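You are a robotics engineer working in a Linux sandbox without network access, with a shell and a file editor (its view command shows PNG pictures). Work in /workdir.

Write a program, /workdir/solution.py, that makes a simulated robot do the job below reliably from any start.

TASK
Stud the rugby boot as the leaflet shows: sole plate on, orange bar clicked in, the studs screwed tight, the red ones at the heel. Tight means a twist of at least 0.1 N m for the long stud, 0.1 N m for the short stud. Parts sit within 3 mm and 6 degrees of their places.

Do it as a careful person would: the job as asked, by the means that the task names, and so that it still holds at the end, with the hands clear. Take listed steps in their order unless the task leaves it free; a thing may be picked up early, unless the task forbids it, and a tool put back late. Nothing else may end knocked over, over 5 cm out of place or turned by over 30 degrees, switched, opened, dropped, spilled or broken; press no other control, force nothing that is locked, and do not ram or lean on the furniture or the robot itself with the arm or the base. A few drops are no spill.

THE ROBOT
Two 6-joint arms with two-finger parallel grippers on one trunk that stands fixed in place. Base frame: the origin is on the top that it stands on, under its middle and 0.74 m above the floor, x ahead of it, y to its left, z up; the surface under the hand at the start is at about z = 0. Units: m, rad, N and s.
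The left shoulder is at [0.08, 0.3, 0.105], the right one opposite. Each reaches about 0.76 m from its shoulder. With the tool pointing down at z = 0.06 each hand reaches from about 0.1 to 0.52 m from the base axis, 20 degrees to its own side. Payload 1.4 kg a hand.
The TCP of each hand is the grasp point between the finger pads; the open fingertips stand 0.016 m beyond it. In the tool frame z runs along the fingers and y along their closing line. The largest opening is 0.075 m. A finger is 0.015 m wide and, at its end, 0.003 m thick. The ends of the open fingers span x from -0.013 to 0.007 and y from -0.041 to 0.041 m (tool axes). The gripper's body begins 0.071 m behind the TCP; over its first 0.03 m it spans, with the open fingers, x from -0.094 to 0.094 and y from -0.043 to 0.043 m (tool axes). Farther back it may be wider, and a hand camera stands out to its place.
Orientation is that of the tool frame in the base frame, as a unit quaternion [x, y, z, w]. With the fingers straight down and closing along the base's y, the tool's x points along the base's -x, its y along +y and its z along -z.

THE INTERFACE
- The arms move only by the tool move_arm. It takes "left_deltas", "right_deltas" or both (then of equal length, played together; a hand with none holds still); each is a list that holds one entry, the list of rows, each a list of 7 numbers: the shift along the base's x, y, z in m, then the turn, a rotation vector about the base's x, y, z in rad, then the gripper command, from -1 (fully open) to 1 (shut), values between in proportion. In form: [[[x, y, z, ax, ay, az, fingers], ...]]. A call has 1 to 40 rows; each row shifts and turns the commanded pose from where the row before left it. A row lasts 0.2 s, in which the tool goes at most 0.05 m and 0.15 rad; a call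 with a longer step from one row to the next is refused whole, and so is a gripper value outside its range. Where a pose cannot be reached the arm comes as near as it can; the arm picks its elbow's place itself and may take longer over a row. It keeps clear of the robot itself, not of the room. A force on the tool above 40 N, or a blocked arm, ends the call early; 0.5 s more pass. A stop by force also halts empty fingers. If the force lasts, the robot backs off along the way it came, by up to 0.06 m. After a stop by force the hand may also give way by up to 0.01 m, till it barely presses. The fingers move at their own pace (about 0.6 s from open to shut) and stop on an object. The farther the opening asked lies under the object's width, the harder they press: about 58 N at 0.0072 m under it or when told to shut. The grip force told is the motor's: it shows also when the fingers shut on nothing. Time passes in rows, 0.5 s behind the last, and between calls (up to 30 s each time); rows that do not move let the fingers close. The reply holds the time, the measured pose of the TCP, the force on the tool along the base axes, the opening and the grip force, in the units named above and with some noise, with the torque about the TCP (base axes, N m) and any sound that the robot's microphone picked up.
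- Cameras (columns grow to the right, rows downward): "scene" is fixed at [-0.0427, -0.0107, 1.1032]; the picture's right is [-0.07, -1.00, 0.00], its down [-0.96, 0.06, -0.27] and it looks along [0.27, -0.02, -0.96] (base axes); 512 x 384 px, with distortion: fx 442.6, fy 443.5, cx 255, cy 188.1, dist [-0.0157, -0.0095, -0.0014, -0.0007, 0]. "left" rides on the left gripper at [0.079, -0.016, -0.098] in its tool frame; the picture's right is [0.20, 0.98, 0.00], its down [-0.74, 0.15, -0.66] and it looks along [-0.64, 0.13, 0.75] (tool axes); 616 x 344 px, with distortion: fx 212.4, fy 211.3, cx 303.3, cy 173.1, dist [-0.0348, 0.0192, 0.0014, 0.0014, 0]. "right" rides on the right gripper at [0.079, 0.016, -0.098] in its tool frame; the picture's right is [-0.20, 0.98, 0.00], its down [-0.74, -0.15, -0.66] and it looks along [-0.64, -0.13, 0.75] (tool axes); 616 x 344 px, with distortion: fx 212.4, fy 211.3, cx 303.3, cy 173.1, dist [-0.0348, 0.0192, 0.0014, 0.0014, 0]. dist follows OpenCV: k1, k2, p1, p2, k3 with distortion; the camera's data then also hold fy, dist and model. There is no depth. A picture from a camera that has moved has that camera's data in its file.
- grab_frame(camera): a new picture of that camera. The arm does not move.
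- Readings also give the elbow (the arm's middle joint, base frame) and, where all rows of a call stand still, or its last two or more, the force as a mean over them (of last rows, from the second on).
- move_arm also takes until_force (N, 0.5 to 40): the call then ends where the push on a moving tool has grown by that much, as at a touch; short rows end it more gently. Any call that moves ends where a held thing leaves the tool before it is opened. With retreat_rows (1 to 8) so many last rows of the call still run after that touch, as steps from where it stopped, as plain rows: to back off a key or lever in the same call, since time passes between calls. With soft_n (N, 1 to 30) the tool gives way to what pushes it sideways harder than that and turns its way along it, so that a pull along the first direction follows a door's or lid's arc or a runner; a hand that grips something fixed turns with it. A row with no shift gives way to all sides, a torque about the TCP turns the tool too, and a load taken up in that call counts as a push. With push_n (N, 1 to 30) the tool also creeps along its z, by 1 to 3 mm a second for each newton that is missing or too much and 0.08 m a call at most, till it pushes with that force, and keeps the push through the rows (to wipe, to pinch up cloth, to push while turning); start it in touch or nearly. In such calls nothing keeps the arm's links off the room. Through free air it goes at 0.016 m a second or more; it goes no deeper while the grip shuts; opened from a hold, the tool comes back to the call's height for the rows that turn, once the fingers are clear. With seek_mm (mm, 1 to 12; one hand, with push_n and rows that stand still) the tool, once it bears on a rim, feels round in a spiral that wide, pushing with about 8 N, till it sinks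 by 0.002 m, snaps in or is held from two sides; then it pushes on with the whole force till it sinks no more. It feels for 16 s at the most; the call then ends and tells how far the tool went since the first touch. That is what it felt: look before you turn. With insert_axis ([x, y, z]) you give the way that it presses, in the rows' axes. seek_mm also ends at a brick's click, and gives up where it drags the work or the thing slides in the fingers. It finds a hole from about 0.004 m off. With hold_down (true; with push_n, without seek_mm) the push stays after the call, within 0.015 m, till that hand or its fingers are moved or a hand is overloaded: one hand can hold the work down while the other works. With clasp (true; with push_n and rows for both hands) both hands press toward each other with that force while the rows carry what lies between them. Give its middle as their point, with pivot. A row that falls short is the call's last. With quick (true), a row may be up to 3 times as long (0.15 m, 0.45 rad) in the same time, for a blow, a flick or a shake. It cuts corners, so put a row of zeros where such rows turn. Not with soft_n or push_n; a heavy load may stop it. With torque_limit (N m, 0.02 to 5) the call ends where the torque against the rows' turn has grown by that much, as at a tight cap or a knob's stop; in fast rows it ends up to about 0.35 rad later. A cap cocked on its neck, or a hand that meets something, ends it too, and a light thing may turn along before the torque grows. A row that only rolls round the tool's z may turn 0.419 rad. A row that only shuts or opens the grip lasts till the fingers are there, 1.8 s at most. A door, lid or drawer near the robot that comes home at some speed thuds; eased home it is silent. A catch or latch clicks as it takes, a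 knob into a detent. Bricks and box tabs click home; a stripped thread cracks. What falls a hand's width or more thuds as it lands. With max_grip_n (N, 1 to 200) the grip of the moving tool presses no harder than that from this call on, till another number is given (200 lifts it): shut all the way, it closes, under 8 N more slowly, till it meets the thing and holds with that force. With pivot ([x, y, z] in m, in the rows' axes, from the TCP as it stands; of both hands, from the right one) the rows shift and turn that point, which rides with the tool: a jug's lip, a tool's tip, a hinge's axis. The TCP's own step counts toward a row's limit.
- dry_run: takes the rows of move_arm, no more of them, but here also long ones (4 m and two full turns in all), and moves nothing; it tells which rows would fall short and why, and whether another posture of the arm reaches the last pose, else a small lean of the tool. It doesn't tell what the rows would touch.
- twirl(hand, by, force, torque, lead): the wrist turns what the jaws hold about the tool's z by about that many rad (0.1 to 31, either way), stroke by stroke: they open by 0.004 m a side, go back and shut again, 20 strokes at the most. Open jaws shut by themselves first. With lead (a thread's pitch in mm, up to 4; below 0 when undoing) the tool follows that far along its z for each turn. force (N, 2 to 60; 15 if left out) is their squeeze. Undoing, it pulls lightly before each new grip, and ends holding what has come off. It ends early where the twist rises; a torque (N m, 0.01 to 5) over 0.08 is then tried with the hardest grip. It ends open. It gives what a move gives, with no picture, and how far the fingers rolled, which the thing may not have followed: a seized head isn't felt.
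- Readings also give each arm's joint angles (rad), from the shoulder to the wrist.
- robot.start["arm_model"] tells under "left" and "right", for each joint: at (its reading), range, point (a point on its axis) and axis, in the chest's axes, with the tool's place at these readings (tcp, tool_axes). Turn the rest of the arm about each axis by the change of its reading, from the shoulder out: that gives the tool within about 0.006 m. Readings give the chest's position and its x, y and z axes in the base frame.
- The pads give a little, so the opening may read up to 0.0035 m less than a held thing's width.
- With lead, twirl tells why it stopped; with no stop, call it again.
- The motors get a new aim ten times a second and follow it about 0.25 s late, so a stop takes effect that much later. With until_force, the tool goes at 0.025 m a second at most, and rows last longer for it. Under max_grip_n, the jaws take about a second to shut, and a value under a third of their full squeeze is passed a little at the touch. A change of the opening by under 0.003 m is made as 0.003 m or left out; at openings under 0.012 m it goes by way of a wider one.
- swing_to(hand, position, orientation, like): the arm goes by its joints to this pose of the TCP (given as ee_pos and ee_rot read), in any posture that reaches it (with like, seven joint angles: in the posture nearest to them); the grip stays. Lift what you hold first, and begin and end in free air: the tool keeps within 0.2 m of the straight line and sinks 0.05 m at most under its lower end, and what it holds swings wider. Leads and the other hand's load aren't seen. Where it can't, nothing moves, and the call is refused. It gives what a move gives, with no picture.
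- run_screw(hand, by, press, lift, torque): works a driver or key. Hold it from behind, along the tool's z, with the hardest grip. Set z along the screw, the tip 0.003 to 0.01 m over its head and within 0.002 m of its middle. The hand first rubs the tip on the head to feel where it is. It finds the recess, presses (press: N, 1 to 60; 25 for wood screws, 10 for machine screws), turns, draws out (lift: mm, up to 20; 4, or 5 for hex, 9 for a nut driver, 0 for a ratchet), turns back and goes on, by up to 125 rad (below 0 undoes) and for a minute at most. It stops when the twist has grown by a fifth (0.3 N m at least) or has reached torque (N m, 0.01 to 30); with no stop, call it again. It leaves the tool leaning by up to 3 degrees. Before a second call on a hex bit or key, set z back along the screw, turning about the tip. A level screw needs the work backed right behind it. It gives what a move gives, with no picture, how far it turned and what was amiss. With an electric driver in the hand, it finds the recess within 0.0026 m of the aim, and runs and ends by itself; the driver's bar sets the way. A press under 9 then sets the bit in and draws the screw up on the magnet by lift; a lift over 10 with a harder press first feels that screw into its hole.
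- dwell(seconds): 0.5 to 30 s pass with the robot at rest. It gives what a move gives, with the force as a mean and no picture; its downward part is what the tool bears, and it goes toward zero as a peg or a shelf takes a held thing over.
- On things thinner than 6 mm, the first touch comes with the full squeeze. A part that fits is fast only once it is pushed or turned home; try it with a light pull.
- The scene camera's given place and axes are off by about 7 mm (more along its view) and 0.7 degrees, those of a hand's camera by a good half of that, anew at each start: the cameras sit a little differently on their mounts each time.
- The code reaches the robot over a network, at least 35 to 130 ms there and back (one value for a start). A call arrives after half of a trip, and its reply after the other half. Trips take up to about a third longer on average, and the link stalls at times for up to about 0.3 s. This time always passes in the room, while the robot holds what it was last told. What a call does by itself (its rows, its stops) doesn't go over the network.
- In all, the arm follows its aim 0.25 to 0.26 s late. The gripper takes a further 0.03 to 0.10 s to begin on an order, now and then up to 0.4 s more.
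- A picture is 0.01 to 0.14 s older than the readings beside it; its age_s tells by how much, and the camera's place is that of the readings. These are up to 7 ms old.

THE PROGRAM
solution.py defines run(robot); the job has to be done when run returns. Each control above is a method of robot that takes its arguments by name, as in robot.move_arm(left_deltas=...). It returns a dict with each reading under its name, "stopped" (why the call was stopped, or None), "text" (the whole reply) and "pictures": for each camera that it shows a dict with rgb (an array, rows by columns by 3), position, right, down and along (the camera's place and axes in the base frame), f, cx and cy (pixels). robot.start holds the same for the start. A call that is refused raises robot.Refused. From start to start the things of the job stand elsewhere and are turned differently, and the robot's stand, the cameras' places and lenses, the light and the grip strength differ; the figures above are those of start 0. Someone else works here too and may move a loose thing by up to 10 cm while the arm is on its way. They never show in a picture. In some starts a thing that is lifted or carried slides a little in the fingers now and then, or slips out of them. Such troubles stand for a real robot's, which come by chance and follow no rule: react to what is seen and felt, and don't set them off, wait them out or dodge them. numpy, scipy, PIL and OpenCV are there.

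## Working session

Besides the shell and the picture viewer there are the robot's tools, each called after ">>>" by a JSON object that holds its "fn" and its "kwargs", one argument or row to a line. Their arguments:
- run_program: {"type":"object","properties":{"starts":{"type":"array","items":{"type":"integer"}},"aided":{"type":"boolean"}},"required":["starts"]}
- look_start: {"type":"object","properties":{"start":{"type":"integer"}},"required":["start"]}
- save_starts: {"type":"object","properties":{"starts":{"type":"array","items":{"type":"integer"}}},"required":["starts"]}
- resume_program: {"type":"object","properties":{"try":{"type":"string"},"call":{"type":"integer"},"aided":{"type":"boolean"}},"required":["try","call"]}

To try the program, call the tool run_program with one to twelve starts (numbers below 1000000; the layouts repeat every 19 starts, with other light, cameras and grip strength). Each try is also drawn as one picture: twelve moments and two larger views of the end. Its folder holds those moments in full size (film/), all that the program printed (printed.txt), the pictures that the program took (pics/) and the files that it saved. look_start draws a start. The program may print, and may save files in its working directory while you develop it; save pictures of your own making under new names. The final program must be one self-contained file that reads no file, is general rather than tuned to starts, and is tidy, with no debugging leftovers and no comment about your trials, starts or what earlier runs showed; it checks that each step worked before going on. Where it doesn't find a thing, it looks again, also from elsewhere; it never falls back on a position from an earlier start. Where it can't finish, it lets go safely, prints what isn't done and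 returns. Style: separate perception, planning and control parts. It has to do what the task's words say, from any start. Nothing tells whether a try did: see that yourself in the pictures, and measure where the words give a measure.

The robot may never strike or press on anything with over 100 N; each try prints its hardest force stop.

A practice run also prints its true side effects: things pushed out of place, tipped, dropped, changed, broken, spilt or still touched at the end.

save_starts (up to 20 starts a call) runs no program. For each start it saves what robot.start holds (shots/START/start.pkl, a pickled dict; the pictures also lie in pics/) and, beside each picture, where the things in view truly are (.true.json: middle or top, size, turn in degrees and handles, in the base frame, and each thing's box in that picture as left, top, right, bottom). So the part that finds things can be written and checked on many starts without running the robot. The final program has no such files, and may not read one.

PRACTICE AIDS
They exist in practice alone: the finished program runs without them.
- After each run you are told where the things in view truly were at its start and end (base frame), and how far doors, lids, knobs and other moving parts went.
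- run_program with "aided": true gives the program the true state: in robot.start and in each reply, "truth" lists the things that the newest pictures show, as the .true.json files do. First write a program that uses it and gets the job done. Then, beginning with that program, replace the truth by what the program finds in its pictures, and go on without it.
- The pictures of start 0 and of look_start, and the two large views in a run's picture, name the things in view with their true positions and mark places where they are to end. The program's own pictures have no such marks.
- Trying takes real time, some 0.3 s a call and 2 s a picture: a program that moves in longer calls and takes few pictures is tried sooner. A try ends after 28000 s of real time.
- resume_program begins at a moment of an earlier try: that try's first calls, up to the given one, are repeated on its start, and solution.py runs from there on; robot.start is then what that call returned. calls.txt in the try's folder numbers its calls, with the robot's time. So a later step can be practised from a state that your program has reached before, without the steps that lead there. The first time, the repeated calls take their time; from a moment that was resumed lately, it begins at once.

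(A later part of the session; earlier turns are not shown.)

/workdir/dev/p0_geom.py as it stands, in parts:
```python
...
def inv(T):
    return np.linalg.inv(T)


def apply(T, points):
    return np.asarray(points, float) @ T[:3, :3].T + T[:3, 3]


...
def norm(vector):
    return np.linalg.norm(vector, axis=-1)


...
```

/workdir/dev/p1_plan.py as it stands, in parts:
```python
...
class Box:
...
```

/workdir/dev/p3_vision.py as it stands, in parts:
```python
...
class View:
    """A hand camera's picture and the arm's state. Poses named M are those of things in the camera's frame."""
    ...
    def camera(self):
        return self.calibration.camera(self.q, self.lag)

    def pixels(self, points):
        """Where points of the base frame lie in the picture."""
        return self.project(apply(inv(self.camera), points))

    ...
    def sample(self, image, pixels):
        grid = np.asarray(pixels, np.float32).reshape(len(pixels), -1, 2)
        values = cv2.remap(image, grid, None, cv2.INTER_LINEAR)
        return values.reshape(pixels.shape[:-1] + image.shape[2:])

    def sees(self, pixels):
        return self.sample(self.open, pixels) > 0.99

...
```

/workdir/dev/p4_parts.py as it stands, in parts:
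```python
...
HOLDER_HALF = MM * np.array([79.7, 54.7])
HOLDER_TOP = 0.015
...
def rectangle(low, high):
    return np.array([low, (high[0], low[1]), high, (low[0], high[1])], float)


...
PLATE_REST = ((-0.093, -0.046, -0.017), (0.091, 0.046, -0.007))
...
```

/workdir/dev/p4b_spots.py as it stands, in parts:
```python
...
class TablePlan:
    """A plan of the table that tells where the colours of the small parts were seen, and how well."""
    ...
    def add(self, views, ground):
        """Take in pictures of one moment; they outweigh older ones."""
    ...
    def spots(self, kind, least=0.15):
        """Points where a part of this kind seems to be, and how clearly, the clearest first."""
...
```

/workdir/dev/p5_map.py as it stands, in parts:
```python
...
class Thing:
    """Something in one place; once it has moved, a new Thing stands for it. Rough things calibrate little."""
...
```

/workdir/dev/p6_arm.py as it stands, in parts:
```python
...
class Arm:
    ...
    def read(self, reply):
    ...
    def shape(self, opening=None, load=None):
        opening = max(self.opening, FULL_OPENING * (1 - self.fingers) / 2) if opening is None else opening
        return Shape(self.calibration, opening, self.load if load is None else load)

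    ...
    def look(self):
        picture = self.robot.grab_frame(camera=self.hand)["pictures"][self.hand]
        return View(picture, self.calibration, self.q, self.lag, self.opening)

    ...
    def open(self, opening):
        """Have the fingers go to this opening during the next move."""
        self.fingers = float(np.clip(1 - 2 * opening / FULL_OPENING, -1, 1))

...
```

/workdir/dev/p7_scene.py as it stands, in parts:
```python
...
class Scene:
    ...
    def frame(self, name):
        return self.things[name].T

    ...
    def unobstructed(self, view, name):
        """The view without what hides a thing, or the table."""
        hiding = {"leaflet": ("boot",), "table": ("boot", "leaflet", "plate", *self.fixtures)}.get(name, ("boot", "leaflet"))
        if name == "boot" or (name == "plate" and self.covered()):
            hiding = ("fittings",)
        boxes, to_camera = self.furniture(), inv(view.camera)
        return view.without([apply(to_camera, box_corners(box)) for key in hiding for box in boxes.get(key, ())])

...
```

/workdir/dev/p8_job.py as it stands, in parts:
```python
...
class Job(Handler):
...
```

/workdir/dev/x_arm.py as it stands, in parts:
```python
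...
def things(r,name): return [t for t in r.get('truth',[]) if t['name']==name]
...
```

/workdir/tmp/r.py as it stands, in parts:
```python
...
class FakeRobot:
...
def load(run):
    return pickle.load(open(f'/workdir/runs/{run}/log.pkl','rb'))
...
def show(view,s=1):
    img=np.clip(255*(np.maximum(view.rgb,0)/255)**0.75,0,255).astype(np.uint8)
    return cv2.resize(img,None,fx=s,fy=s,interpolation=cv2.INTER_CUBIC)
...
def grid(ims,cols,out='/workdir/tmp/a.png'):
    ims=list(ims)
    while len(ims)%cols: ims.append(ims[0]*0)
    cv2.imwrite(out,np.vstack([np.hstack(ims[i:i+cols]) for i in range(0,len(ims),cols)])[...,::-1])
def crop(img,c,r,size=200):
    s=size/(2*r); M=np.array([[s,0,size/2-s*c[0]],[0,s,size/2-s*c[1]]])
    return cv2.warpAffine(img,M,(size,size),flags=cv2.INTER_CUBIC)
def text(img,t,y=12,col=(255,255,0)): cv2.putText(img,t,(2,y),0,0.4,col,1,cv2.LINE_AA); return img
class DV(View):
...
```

View /workdir/tmp/a.png

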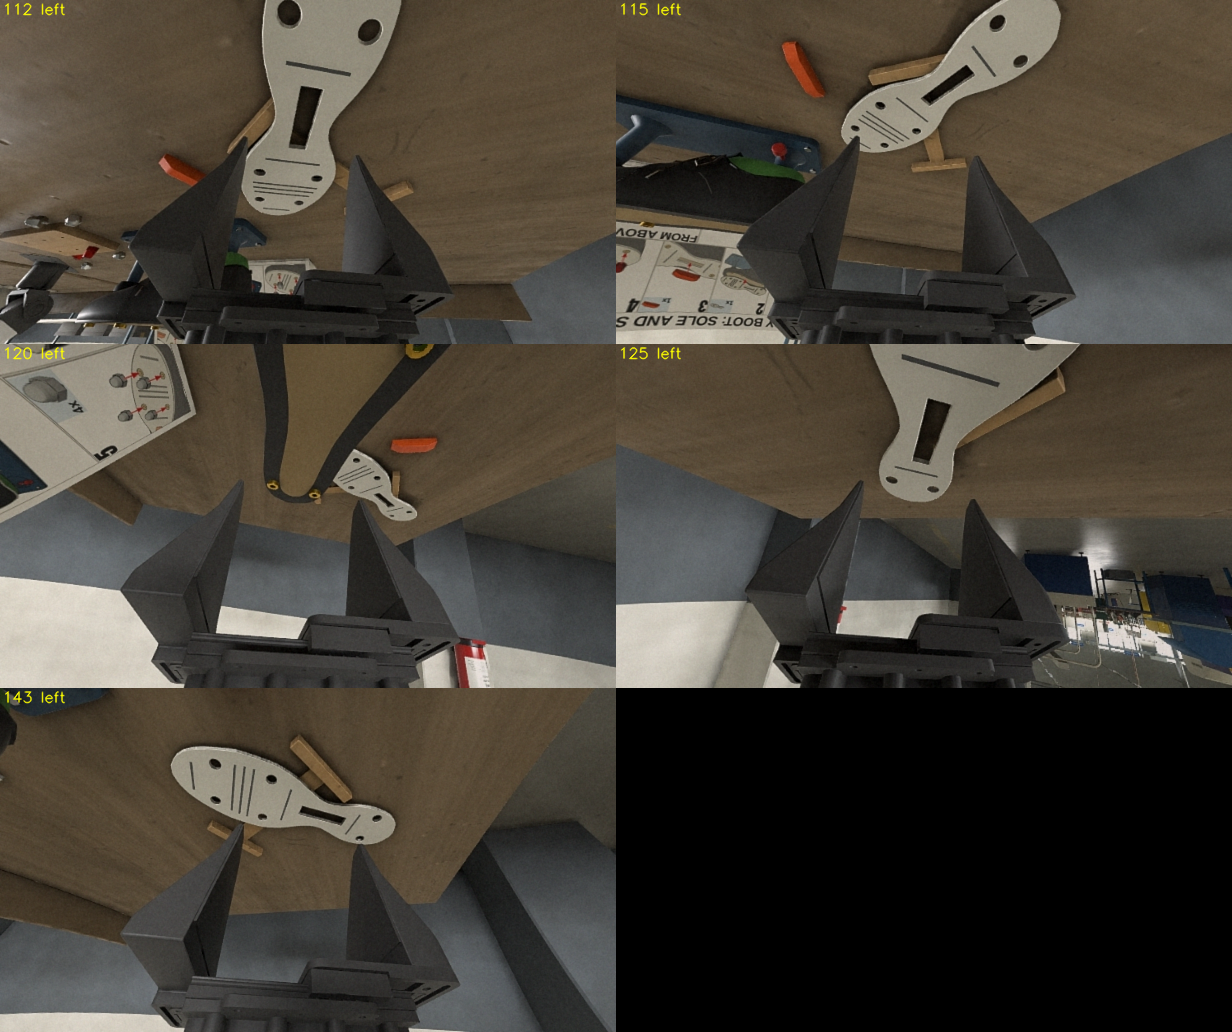

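```bash
cd /workdir && cat dev/p3_vision.py
```

```text
# ======================================================================================
# Perception: pictures, edge models and their fit
# ======================================================================================

MM = 0.001
# Corners (mm) of one finger, with y from its pad, and of the gripper's body.
FINGER_HULL = MM * np.array([(5, 0, 16.8), (-7.3, 0, 11.8), (7, 2.5, 15.5), (10, 20, -50), (11, 0, -60),
                             (11, 21, -70), (-52, 0, -46), (-52, 0, -70)])
BODY_HULL = MM * np.array([(x, y, z) for x, z in ((12, -63), (-40, -60), (12, -95)) for y in (-58, 58)])


WORK_AREA = ((-0.1, 0.9), (-0.7, 0.7))


class View:
    """A hand camera's picture and the arm's state. Poses named M are those of things in the camera's frame."""

    def __init__(self, picture, calibration=None, q=None, lag=None, opening=None):
        self.calibration, self.q, self.lag, self.opening = calibration, q, lag, opening
        self.rgb = cv2.GaussianBlur(np.asarray(picture["rgb"], np.float32), (0, 0), 0.6)
        self.focal = np.array([picture["f"], picture.get("fy", picture["f"])])
        self.centre = np.array([picture["cx"], picture["cy"]])
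        self.dist = np.array(picture.get("dist", [0] * 5), float)
        self.open = self.bare().open

    def bare(self):
        """The same view with nothing marked as unseen."""
        view = copy.copy(self)
        view.open = np.pad(np.ones_like(self.rgb[2:-2, 2:-2, 0]), 2)
        return view

    def project(self, points):
        depth = np.maximum(points[..., 2], 1e-3)
        x, y = np.clip(points[..., 0] / depth, -3, 3), np.clip(points[..., 1] / depth, -3, 3)
        k1, k2, p1, p2, k3 = self.dist
        r2 = np.minimum(x * x + y * y, 3.5)
        gain = 1 + r2 * (k1 + r2 * (k2 + r2 * k3))
        bent = np.stack([x * gain + 2 * p1 * x * y + p2 * (r2 + 2 * x * x),
                         y * gain + 2 * p2 * x * y + p1 * (r2 + 2 * y * y)], axis=-1)
        return np.where(points[..., 2:] > 0.005, bent * self.focal + self.centre, -999.0)

    @property
    def camera(self):
        return self.calibration.camera(self.q, self.lag)

    def pixels(self, points):
        """Where points of the base frame lie in the picture."""
        return self.project(apply(inv(self.camera), points))

    def rays(self, pixels):
        K = np.array([[self.focal[0], 0, self.centre[0]], [0, self.focal[1], self.centre[1]], [0, 0, 1]])
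        flat = cv2.undistortPoints(np.reshape(pixels, (-1, 1, 2)).astype(float), K, self.dist)[:, 0]
        return np.c_[flat, np.ones(len(flat))]

    def sample(self, image, pixels):
        grid = np.asarray(pixels, np.float32).reshape(len(pixels), -1, 2)
        values = cv2.remap(image, grid, None, cv2.INTER_LINEAR)
        return values.reshape(pixels.shape[:-1] + image.shape[2:])

    def sees(self, pixels):
        return self.sample(self.open, pixels) > 0.99

    def silhouette(self, corners, grow=0):
        """The picture's pixels that a convex body with these corners (camera frame) covers."""
        mask = np.zeros(self.open.shape, np.uint8)
        corners = corners[corners[:, 2] > 0.01]
        if len(corners) >= 3:
            share = np.linspace(0, 1, 5)[:, None, None, None]
            points = (share * corners[:, None] + (1 - share) * corners).reshape(-1, 3)
            cv2.fillConvexPoly(mask, cv2.convexHull(np.round(self.project(points)).astype(np.int32)), 1)
        return cv2.dilate(mask, np.ones((2 * grow + 1,) * 2, np.uint8)) > 0

    def without(self, bodies, grow=1):
        """The same view with what these convex bodies hide marked as unseen."""
        view = copy.copy(self)
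        view.open = self.open.copy()
        for corners in bodies:
            view.open[self.silhouette(corners, grow)] = 0
        return view

    def hide_balls(self, centres, radii):
        rows, columns = self.open.shape
        coarse = np.stack(np.meshgrid(np.arange(1.5, columns, 4), np.arange(1.5, rows, 4)), axis=-1)
        rays, centres = self.rays(coarse), apply(inv(self.camera), centres)
        along = rays @ centres.T / norm(rays)[:, None]
        free = ((along < 0) | (norm(centres) ** 2 - along ** 2 > np.square(radii))).all(1).reshape(coarse.shape[:2])
        self.open *= cv2.resize(free.astype(np.float32), (columns, rows), interpolation=cv2.INTER_NEAREST)

    def past_hand(self, grow=2):
        finger = FINGER_HULL + (0, self.opening / 2, 0)
        to_lens = inv(self.calibration.lens())
        return self.without([apply(to_lens, body) for body in (finger, finger * (1, -1, 1), BODY_HULL)], grow)


class Edges:
    """Points on edges, the stretch of edge that each stands for, and the colour by which its left outshines its right."""

    def __init__(self, points, along, colour):
        self.points, self.along, self.colour = points, along, np.broadcast_to(colour, points.shape)

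    def __add__(self, other):
        return Edges(*(np.vstack(pair) for pair in zip(self.parts(), other.parts())))

    def __getitem__(self, which):
        return Edges(*(part[which] for part in self.parts()))

    def parts(self):
        return self.points, self.along, self.colour

    def moved(self, T):
        return Edges(apply(T, self.points), self.along @ T[:3, :3].T, self.colour)

    def seen_from(self, eye):
        return self


def line_edges(corners, spacing, colour=(0, 0, 0), closed=False):
    corners = np.array(corners, float)
    if corners.shape[1] == 2:
        corners = np.c_[corners, np.zeros(len(corners))]
    points, along = [], []
    for a, b in list(zip(corners, np.roll(corners, -1, axis=0)))[:None if closed else -1]:
        count = max(1, round(norm(b - a) / spacing))
        points += [a + (b - a) * (k + 0.5) / count for k in range(count)]
        along += [(b - a) / count] * count
    return Edges(np.array(points), np.array(along), colour)


def hole_edges(centres, radius, colour, count=10):
    out = np.array([direction(angle) for angle in np.arange(count) * 2 * np.pi / count])
    points = np.array(centres)[:, None] + radius * out
    return Edges(points.reshape(-1, 3), np.tile(np.cross(out, Z), (len(centres), 1)) * 2 * np.pi * radius / count, colour)


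class Slab:
    """A flat thing: its outline, which shows at its lower side where its wall is in sight, and its marks."""

    def __init__(self, outline, thickness, marks):
        self.outline, self.thickness, self.marks = outline, thickness, marks

    def seen_from(self, eye):
        points, along, colour = self.outline.parts()
        walled = (np.cross(along, Z) * (eye - points)).sum(1) > 0
        outline = Edges(points - self.thickness * walled[:, None] * Z, along, colour)
        return outline if self.marks is None else outline + self.marks


class Solid:
    """A small thing made of convex pieces. Creases show wherever they face the eye, soft edges only in outline."""

    def __init__(self, pieces, spacing):
        self.corners, self.planes, edges, faces = np.vstack(pieces), [], [], []
        for corners in pieces:
            hull = ConvexHull(corners)
            self.planes.append(np.unique(hull.equations.round(6), axis=0))
            for face, neighbours in enumerate(hull.neighbors):
                for k, other in enumerate(neighbours):
                    sides = hull.equations[[face, other]]
                    if other > face and sides[0, :3] @ sides[1, :3] < 0.9999:
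                        edges.append(line_edges(corners[np.delete(hull.simplices[face], k)], spacing))
                        faces += [sides] * len(edges[-1].points)
        self.edges, self.faces = sum(edges[1:], edges[0]), np.array(faces)
        self.crease = (self.faces[:, 0, :3] * self.faces[:, 1, :3]).sum(1) < 0.7

    def seen_from(self, eye):
        sight = eye - self.edges.points
        facing = np.einsum("nfk,nk->nf", self.faces[..., :3], sight / norm(sight)[:, None])
        outline = facing.prod(1) < 0
        shown = np.flatnonzero(np.where(self.crease, facing.max(1) > 0.1, outline))
        for planes in self.planes:
            height = self.edges.points[shown] @ planes[:, :3].T + planes[:, 3] + 0.0001
            rise = sight[shown] @ planes[:, :3].T + 1e-12
            enter, leave = np.where(rise < 0, -height / rise, 0).max(1), np.where(rise > 0, -height / rise, 1).min(1)
            shown = shown[enter > leave]
        return self.edges[shown]


class Placed:
    """A model that is given another frame."""

    def __init__(self, model, T):
        self.model, self.T = model, T

    def seen_from(self, eye):
        return self.model.seen_from(apply(inv(self.T), eye)).moved(self.T)


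def edge_pixels(view, edges, M):
    """Where edges lie in the picture, the unit vectors across them toward their right, and their lengths."""
    points = apply(M, edges.points)
    pixels = view.project(points)
    step = 100 * (view.project(points + 0.01 * edges.along @ M[:3, :3].T) - pixels)
    return pixels, step[:, ::-1] * (-1, 1) / (norm(step)[:, None] + 1e-12), norm(step)


def match_edges(view, edges, M, reach, faint=2.0):
    """For each edge point in sight, the shift (px) across the edge to the likeliest step in the picture."""
    pixels, across, _ = edge_pixels(view, edges, M)
    offsets = np.arange(-reach - 1, reach + 1.01, 0.5)
    ladder = pixels[:, None] + offsets[:, None] * across[:, None]
    profile, seen = view.sample(view.rgb, ladder), view.sees(ladder)
    slope = profile[:, :-2] - profile[:, 2:]
    strength = norm(slope) * (np.einsum("nmc,nc->nm", slope, edges.colour) >= 0)
    before, peak, after = strength[:, :-2], strength[:, 1:-1], strength[:, 2:]
    offsets = offsets[2:-2]
    merit = np.sqrt(peak) * np.exp(-0.5 * (offsets / (0.8 * reach)) ** 2)
    merit *= (peak >= before) & (peak > after) & (peak > faint) & seen[:, :-4] & seen[:, 4:]
    best = np.arange(len(pixels)), merit.argmax(1)
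    bend = np.minimum(before[best] - 2 * peak[best] + after[best], -1e-6)
    shift = offsets[best[1]] + 0.25 * (before[best] - after[best]) / bend
    return pixels, across, shift, np.where(merit[best] > 0, peak[best], 0), seen[:, len(offsets) // 2 + 2]


@dataclass
class Fit:
    """A thing's pose in a camera's frame, the covariance of its twist, and how much of it matched."""
    M: np.ndarray
    cover: np.ndarray
    matched: int
    seen: int

    @property
    def share(self):
        return self.matched / max(self.seen, 1)


def track(view, model, M, spread, reaches=(6, 3, 2, 1.5), noise=0.5):
    """Fit a model's edges to the picture, from a pose M whose twist is known within `spread`."""
    start, prior = M, np.diag(1 / np.square(spread))
    for reach in reaches:
        edges = model.seen_from(inv(M)[:3, 3])
        pixels, across, shift, strength, seen = match_edges(view, edges, M, reach)
        aim = pixels + shift[:, None] * across
        for _ in range(3):
            points = apply(M, edges.points)
            depth = np.maximum(points[:, 2:], 0.005)
            gain = across * view.focal / depth
            gain = np.c_[gain, -(gain * points[:, :2]).sum(1, keepdims=True) / depth] @ M[:3, :3]
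            J = np.c_[gain, np.cross(edges.points, gain)]
            miss = ((aim - view.project(points)) * across).sum(1)
            weight = strength / (strength + 4) / (1 + (miss / (0.4 * reach)) ** 2) ** 2 / noise ** 2
            cover = np.linalg.inv(J.T @ (weight[:, None] * J) + prior)
            M = M @ twist(cover @ (J.T @ (weight * miss) - prior @ untwist(inv(start) @ M)))
    matched = int(((strength > 0) & (abs(miss) < 0.7)).sum())
    return Fit(M, cover, matched, int(seen.sum()))


def grain(view):
    """For each pixel, the doubled direction of its gradient, as long as the gradient is clear, and a toll."""
    gx, gy = (cv2.Sobel(np.log(view.rgb + 8), cv2.CV_32F, *order, scale=1 / 8) for order in ((1, 0), (0, 1)))
    xx, xy, yy = (gx * gx).sum(2), (gx * gy).sum(2), (gy * gy).sum(2)
    steep = np.sqrt(xx + yy + 1e-9)
    steep *= steep + 0.15
    return np.dstack([(xx - yy) / steep, 2 * xy / steep, np.full_like(xy, -0.1)]) * view.open[..., None]


def scan(views, model, poses, shifts):
    """How many mm of a model's edges show in all of a camera's pictures, for each pose M and each shift in pixels."""
    view, grains, scores = views[0], [grain(view) for view in views], []
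    for M in poses:
        pixels, across, length = edge_pixels(view, model.seen_from(inv(M)[:3, 3]), M)
        wanted = np.c_[across[:, 0] ** 2 - across[:, 1] ** 2, 2 * across.prod(1), np.ones(len(across))]
        shown = [np.einsum("spk,pk->sp", view.sample(image, shifts[:, None] + pixels), wanted) for image in grains]
        scores.append(np.min(shown, axis=0) @ length * M[2, 3] / view.focal[0] / MM)
    return np.array(scores)


def search(views, kind, count):
    """The likeliest poses of a thing that stands on the table, from the contrast across its outline."""
    edges, cell = kind.model.outline, kind.cell
    edges = edges[np.linspace(0, len(edges.points) - 1, 44).astype(int)]
    left = 0.9 * cell * np.cross(Z, edges.along) / norm(edges.along)[:, None]
    pairs = apply(kind.rest, np.stack([edges.points + left, edges.points - left], axis=1))
    heights, level = np.unique(pairs[..., 2].round(2 if np.ptp(pairs[..., 2]) > 0.01 else 3), return_inverse=True)
    rim = int(norm(pairs[..., :2]).max() / cell) + 2
    xs, ys = (np.arange(low - rim * cell, high + rim * cell, cell) for low, high in WORK_AREA)
    yaws = np.arange(0, 2 * np.pi, np.radians(5))
    score = np.zeros((len(yaws), len(xs) - 2 * rim, len(ys) - 2 * rim), np.float32)
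    for view in views:
        shade = np.log(np.maximum(view.rgb @ edges.colour[0].astype(np.float32), 0) + 10) / 0.3
        shade[view.open == 0] = np.nan
        maps = []
        for height in heights:
            pixels = view.pixels(np.stack(np.meshgrid(xs, ys, [height], indexing="ij"), axis=-1)[:, :, 0])
            maps.append(np.where(view.sees(pixels), view.sample(shade, pixels), np.float32(np.nan)))
        for sheet, yaw in zip(score, yaws):
            corners = rim + np.round((pairs @ rot(yaw * Z).T)[..., :2] / cell).astype(int)
            for levels, pair in zip(level.reshape(-1, 2), corners):
                bright, dark = (maps[k][i:i + len(sheet), j:j + sheet.shape[1]] for k, (i, j) in zip(levels, pair))
                sheet += cv2.patchNaNs(np.clip(bright - dark, -1, 1), 0)
    found = []
    for _ in range(count):
        k, i, j = np.unravel_index(score.argmax(), score.shape)
        found.append(flat_pose(xs[i + rim], ys[j + rim], yaws[k]) @ kind.rest)
        score[abs(wrap(yaws - yaws[k])) < 0.5, max(i - 5, 0):i + 6, max(j - 5, 0):j + 6] = -np.inf
    return found
```

```bash
cd /workdir && cat > tmp/g1.py <<'EOF'
# cache the survey views of runs, as the program saw them (masks included), with true places of the table studs
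exec(open('/workdir/tmp/r.py').read())
for run in sys.argv[1:]:
    L=load(run); robot=FakeRobot(L[0][1]); job=Job(robot); arms={a.hand:a for a in job.arms}; sc=job.scene
    notes=[e for k,e in L[1:] if k=='note']
    if not notes: continue
    first=notes[0]; vals={}
    for k,e in L[1:]:
        if k=='view' and e['hand'] and e['clock']<=first['clock']+60: vals[e['hand']]=e['values']
    for h,v in vals.items(): arms[h].calibration.values=v
    for k,T in first['things'].items(): sc.things[k]=Thing(k,T,[1]*6)
    if 'plate' in sc.things: sc.fixtures['rest']=[Box(sc.frame('plate'),*PLATE_REST)]
    sc.see_fingers=lambda v:None; out=[]; tr={}
    for k,e in L[1:]:
        if e['clock']>first['clock']: break
        if k=='play': a=arms[e['hand']]; a.q=e['q']; a.opening=e['opening']
        if k=='view' and e['hand']:
            a=arms[e['hand']]; a.q,a.lag,a.opening=e['q'],e['lag'],e['opening']; p=dict(e['pic']); p['rgb']=cv2.imdecode(p['rgb'],1); robot.pic=p
            a.look=lambda a=a,p=p: View(p,a.calibration,a.q,a.lag,a.opening)
            v=sc.unobstructed(sc.look(a),'table')
            out.append(dict(png=e['pic']['rgb'],cam=v.camera,early=v.camera,open=np.packbits(v.open>0.5),shape=v.open.shape,focal=v.focal,centre=v.centre,dist=v.dist,truth=e['truth'],tag='survey',hand=e['hand']))
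            for t in e['truth']: tr[(t['name'],round(t['centre'][0],2),round(t['centre'][1],2))]=t
    pickle.dump(dict(views=out,things0=first['things'],truth=list(tr.values())),open(f'/workdir/tmp/sv_{run}.pkl','wb')); print(run,len(out),sum(t['name']=='short stud' for t in tr.values()),end='; ')
EOF
python tmp/g1.py $(cd runs; ls -d 033_* 038_* 030_* | grep -v "033_start6\|033_start7\|033_start13")
```

```text
030_start0 13 4; 030_start10 13 4; 030_start3 13 4; 030_start4 13 4; 033_start1 13 4; 033_start11 13 4; 033_start12 13 4; 033_start14 13 4; 033_start2 13 4; 033_start4 13 4; 033_start5 13 4; 033_start8 13 4; 033_start9 13 4; 038_start13 13 4; 038_start15 13 4; 038_start16 13 4; 038_start17 13 4; 038_start18 13 4; 038_start19 13 4; 038_start22 13 4; 038_start29 13 4; 038_start6 13 4; 038_start7 13 4; 
```

```bash
cd /workdir && cat > tmp/g2.py <<'EOF'
exec(open('/workdir/tmp/r.py').read())
rows=[]
for run in sys.argv[1:]:
    d=pickle.load(open(f'/workdir/tmp/sv_{run}.pkl','rb')); V=[DV(x) for x in d['views']]; row=[]
    for t in [t for t in d['truth'] if t['name']=='short stud'][:4]:
        c=np.array(t['centre']); c_=[]
        for v in V:
            p=v.pixels(c[None])
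            if v.sees(p)[0]: c_.append((norm(c-v.camera[:3,3]),v,p[0]))
        c_.sort(key=lambda x:x[0])
        for dist,v,p in (c_+[None]*3)[:3] if False else c_[:3]: row.append(text(crop(show(v),p,0.04*212/dist,100),'%.2f'%dist))
        row+=[np.zeros((100,100,3),np.uint8)]*(3-len(c_[:3]))
    row+=[np.zeros((100,100,3),np.uint8)]*(12-len(row)); text(row[0],run[4:],95); rows+=row
grid(rows,12)
EOF
python tmp/g2.py 033_start1 033_start8 038_start17 038_start18 033_start5 033_start11 033_start9 038_start7
```

```text
(no output)
```

View /workdir/tmp/a.png

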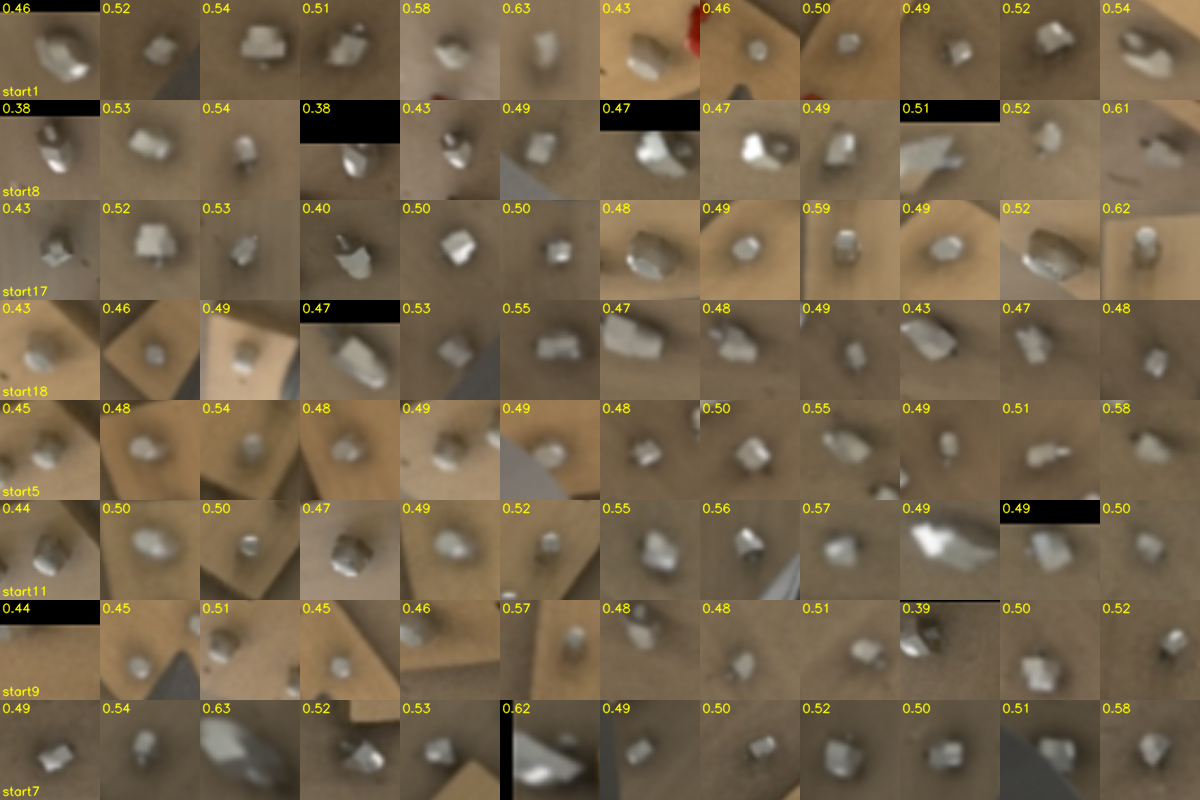

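```bash
cd /workdir && cat > tmp/g3.py <<'EOF'
exec(open('/workdir/tmp/r.py').read())
NAME={'long':'long stud','short':'short stud','bar':'torsion bar'}
def ground_of(d):
    H=d['things0']['holder']; return lambda P: HOLDER_TOP*(abs(apply(inv(H),P)[...,:2])<HOLDER_HALF).all(-1)
def judge(spots,truth,tol=0.028):
    T=[np.array(t['centre']) for t in truth]; got=[0]*len(T); false=[]
    for p,s in spots:
        k=int(np.argmin([norm((p-c)[:2]) for c in T]))
        if norm((p-T[k])[:2])<tol and not got[k]: got[k]=s
        else: false.append((s,p))
    return got,false
if __name__=='__main__':
  for f in sorted(glob.glob('/workdir/tmp/sv_*.pkl')):
    d=pickle.load(open(f,'rb')); V=[DV(x) for x in d['views']]; plan=TablePlan(); plan.add(V[:8],ground_of(d)); out=f[-16:-4].split('_',1)[-1]
    for kind in sys.argv[1].split(','):
        got,false=judge(plan.spots(kind,0.05),[t for t in d['truth'] if t['name']==NAME[kind]])
        out+=f" | {np.round(sorted(got),2)} false {[(round(float(s),2),(p[:2]*100).round().astype(int).tolist()) for s,p in false[:2]]}"
    print(out)
EOF
python tmp/g3.py short
```

```text
030_start0 | [0.47 0.49 0.52 0.53] false [(0.23, [-5, 6]), (0.16, [-4, -28])]
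030_start10 | [0.46 0.49 0.51 0.52] false [(0.19, [69, 18]), (0.16, [27, -8])]
030_start3 | [0.5  0.5  0.52 0.54] false [(0.25, [83, -19]), (0.25, [-5, 6])]
030_start4 | [0.49 0.51 0.52 0.53] false [(0.2, [41, -42]), (0.18, [67, 14])]
033_start1 | [0.46 0.53 0.53 0.53] false [(0.31, [85, -26]), (0.16, [-4, -6])]
033_start11 | [0.46 0.5  0.51 0.52] false [(0.16, [43, -11]), (0.16, [37, -18])]
033_start12 | [0.5  0.53 0.54 0.54] false [(0.15, [31, -38]), (0.14, [-4, -6])]
033_start14 | [0.51 0.52 0.53 0.54] false [(0.17, [30, 55]), (0.16, [-10, 29])]
033_start2 | [0.46 0.49 0.51 0.53] false [(0.1, [43, 35]), (0.1, [-8, -32])]
033_start4 | [0.49 0.51 0.53 0.53] false [(0.18, [67, 15]), (0.15, [-4, -6])]
033_start5 | [0.49 0.5  0.5  0.54] false [(0.19, [79, -51]), (0.16, [79, -35])]
033_start8 | [0.49 0.49 0.53 0.54] false [(0.26, [84, -29]), (0.14, [40, -21])]
033_start9 | [0.48 0.5  0.5  0.51] false [(0.26, [83, -20]), (0.21, [-6, 6])]
038_start13 | [0.49 0.53 0.53 0.55] false [(0.19, [63, 10]), (0.16, [-4, -6])]
038_start15 | [0.48 0.49 0.5  0.54] false [(0.17, [-5, -6]), (0.15, [-5, 6])]
038_start16 | [0.48 0.5  0.51 0.52] false [(0.18, [-6, -6]), (0.17, [-6, 6])]
038_start17 | [0.46 0.47 0.52 0.53] false [(0.29, [80, -20]), (0.27, [84, -19])]
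038_start18 | [0.5  0.51 0.53 0.55] false [(0.22, [-4, -6]), (0.13, [84, -39])]
038_start19 | [0.48 0.51 0.52 0.52] false [(0.21, [-5, 6]), (0.17, [-4, -26])]
038_start22 | [0.5  0.51 0.52 0.54] false [(0.25, [83, -19]), (0.24, [-5, 6])]
038_start29 | [0.45 0.49 0.51 0.52] false [(0.18, [26, -8]), (0.15, [69, 18])]
038_start6 | [0.45 0.52 0.53 0.55] false [(0.21, [84, -25]), (0.16, [-5, 6])]
038_start7 | [0.51 0.51 0.52 0.54] false [(0.29, [56, -35]), (0.16, [45, -24])]
```

```bash
cd /workdir && python tmp/g3.py long,bar | cut -c1-170 | head -12; python - <<'EOF'
exec(open('/workdir/tmp/r.py').read())
ims=[]
for run in ('033_start2','038_start7','033_start8','033_start11'):
    d=pickle.load(open(f'/workdir/tmp/sv_{run}.pkl','rb')); V=[DV(x) for x in d['views']]
    xs,ys=np.arange(1.0,-0.3,-0.004),np.arange(0.9,-0.9,-0.004); P=np.stack(np.meshgrid(xs,ys,[0.],indexing='ij'),-1)[:,:,0]
    acc=np.zeros(P.shape); w=np.zeros(P.shape[:2])
    for v in V[:8]:
        p=v.pixels(P); way=v.camera[:3,3]-P; s=v.sees(p)*(way[...,2]/norm(way)**2)**4; acc+=s[...,None]*v.sample(v.rgb,p); w+=s
    im=np.clip(255*(acc/np.maximum(w,1e-9)[...,None]/255)**0.7,0,255).astype(np.uint8)
    f=lambda x,y:(int((0.9-y)/0.004),int((1.0-x)/0.004))
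    cv2.rectangle(im,f(0.14,0.45),f(0.65,-0.45),(0,255,0),1); cv2.circle(im,f(0,0),4,(255,0,0),-1); ims.append(text(im,run))
grid(ims,2)
EOF
```

```text
030_start0 | [0.35 0.53] false [] | [0.4] false [(0.08, [29, -33])]
030_start10 | [0.42 0.52] false [] | [0.39] false []
030_start3 | [0.37 0.47] false [] | [0.39] false [(0.08, [40, -22])]
030_start4 | [0.29 0.48] false [] | [0.38] false [(0.1, [35, -22])]
033_start1 | [0.42 0.45] false [] | [0.38] false []
033_start11 | [0.52 0.55] false [] | [0.39] false []
033_start12 | [0.52 0.53] false [] | [0.44] false []
033_start14 | [0.34 0.51] false [] | [0.38] false [(0.11, [29, -43])]
033_start2 | [0.51 0.53] false [] | [0.4] false []
033_start4 | [0.31 0.47] false [] | [0.38] false [(0.09, [35, -22])]
033_start5 | [0.44 0.52] false [] | [0.39] false [(0.07, [14, -23])]
033_start8 | [0.25 0.5 ] false [] | [0.39] false []
```

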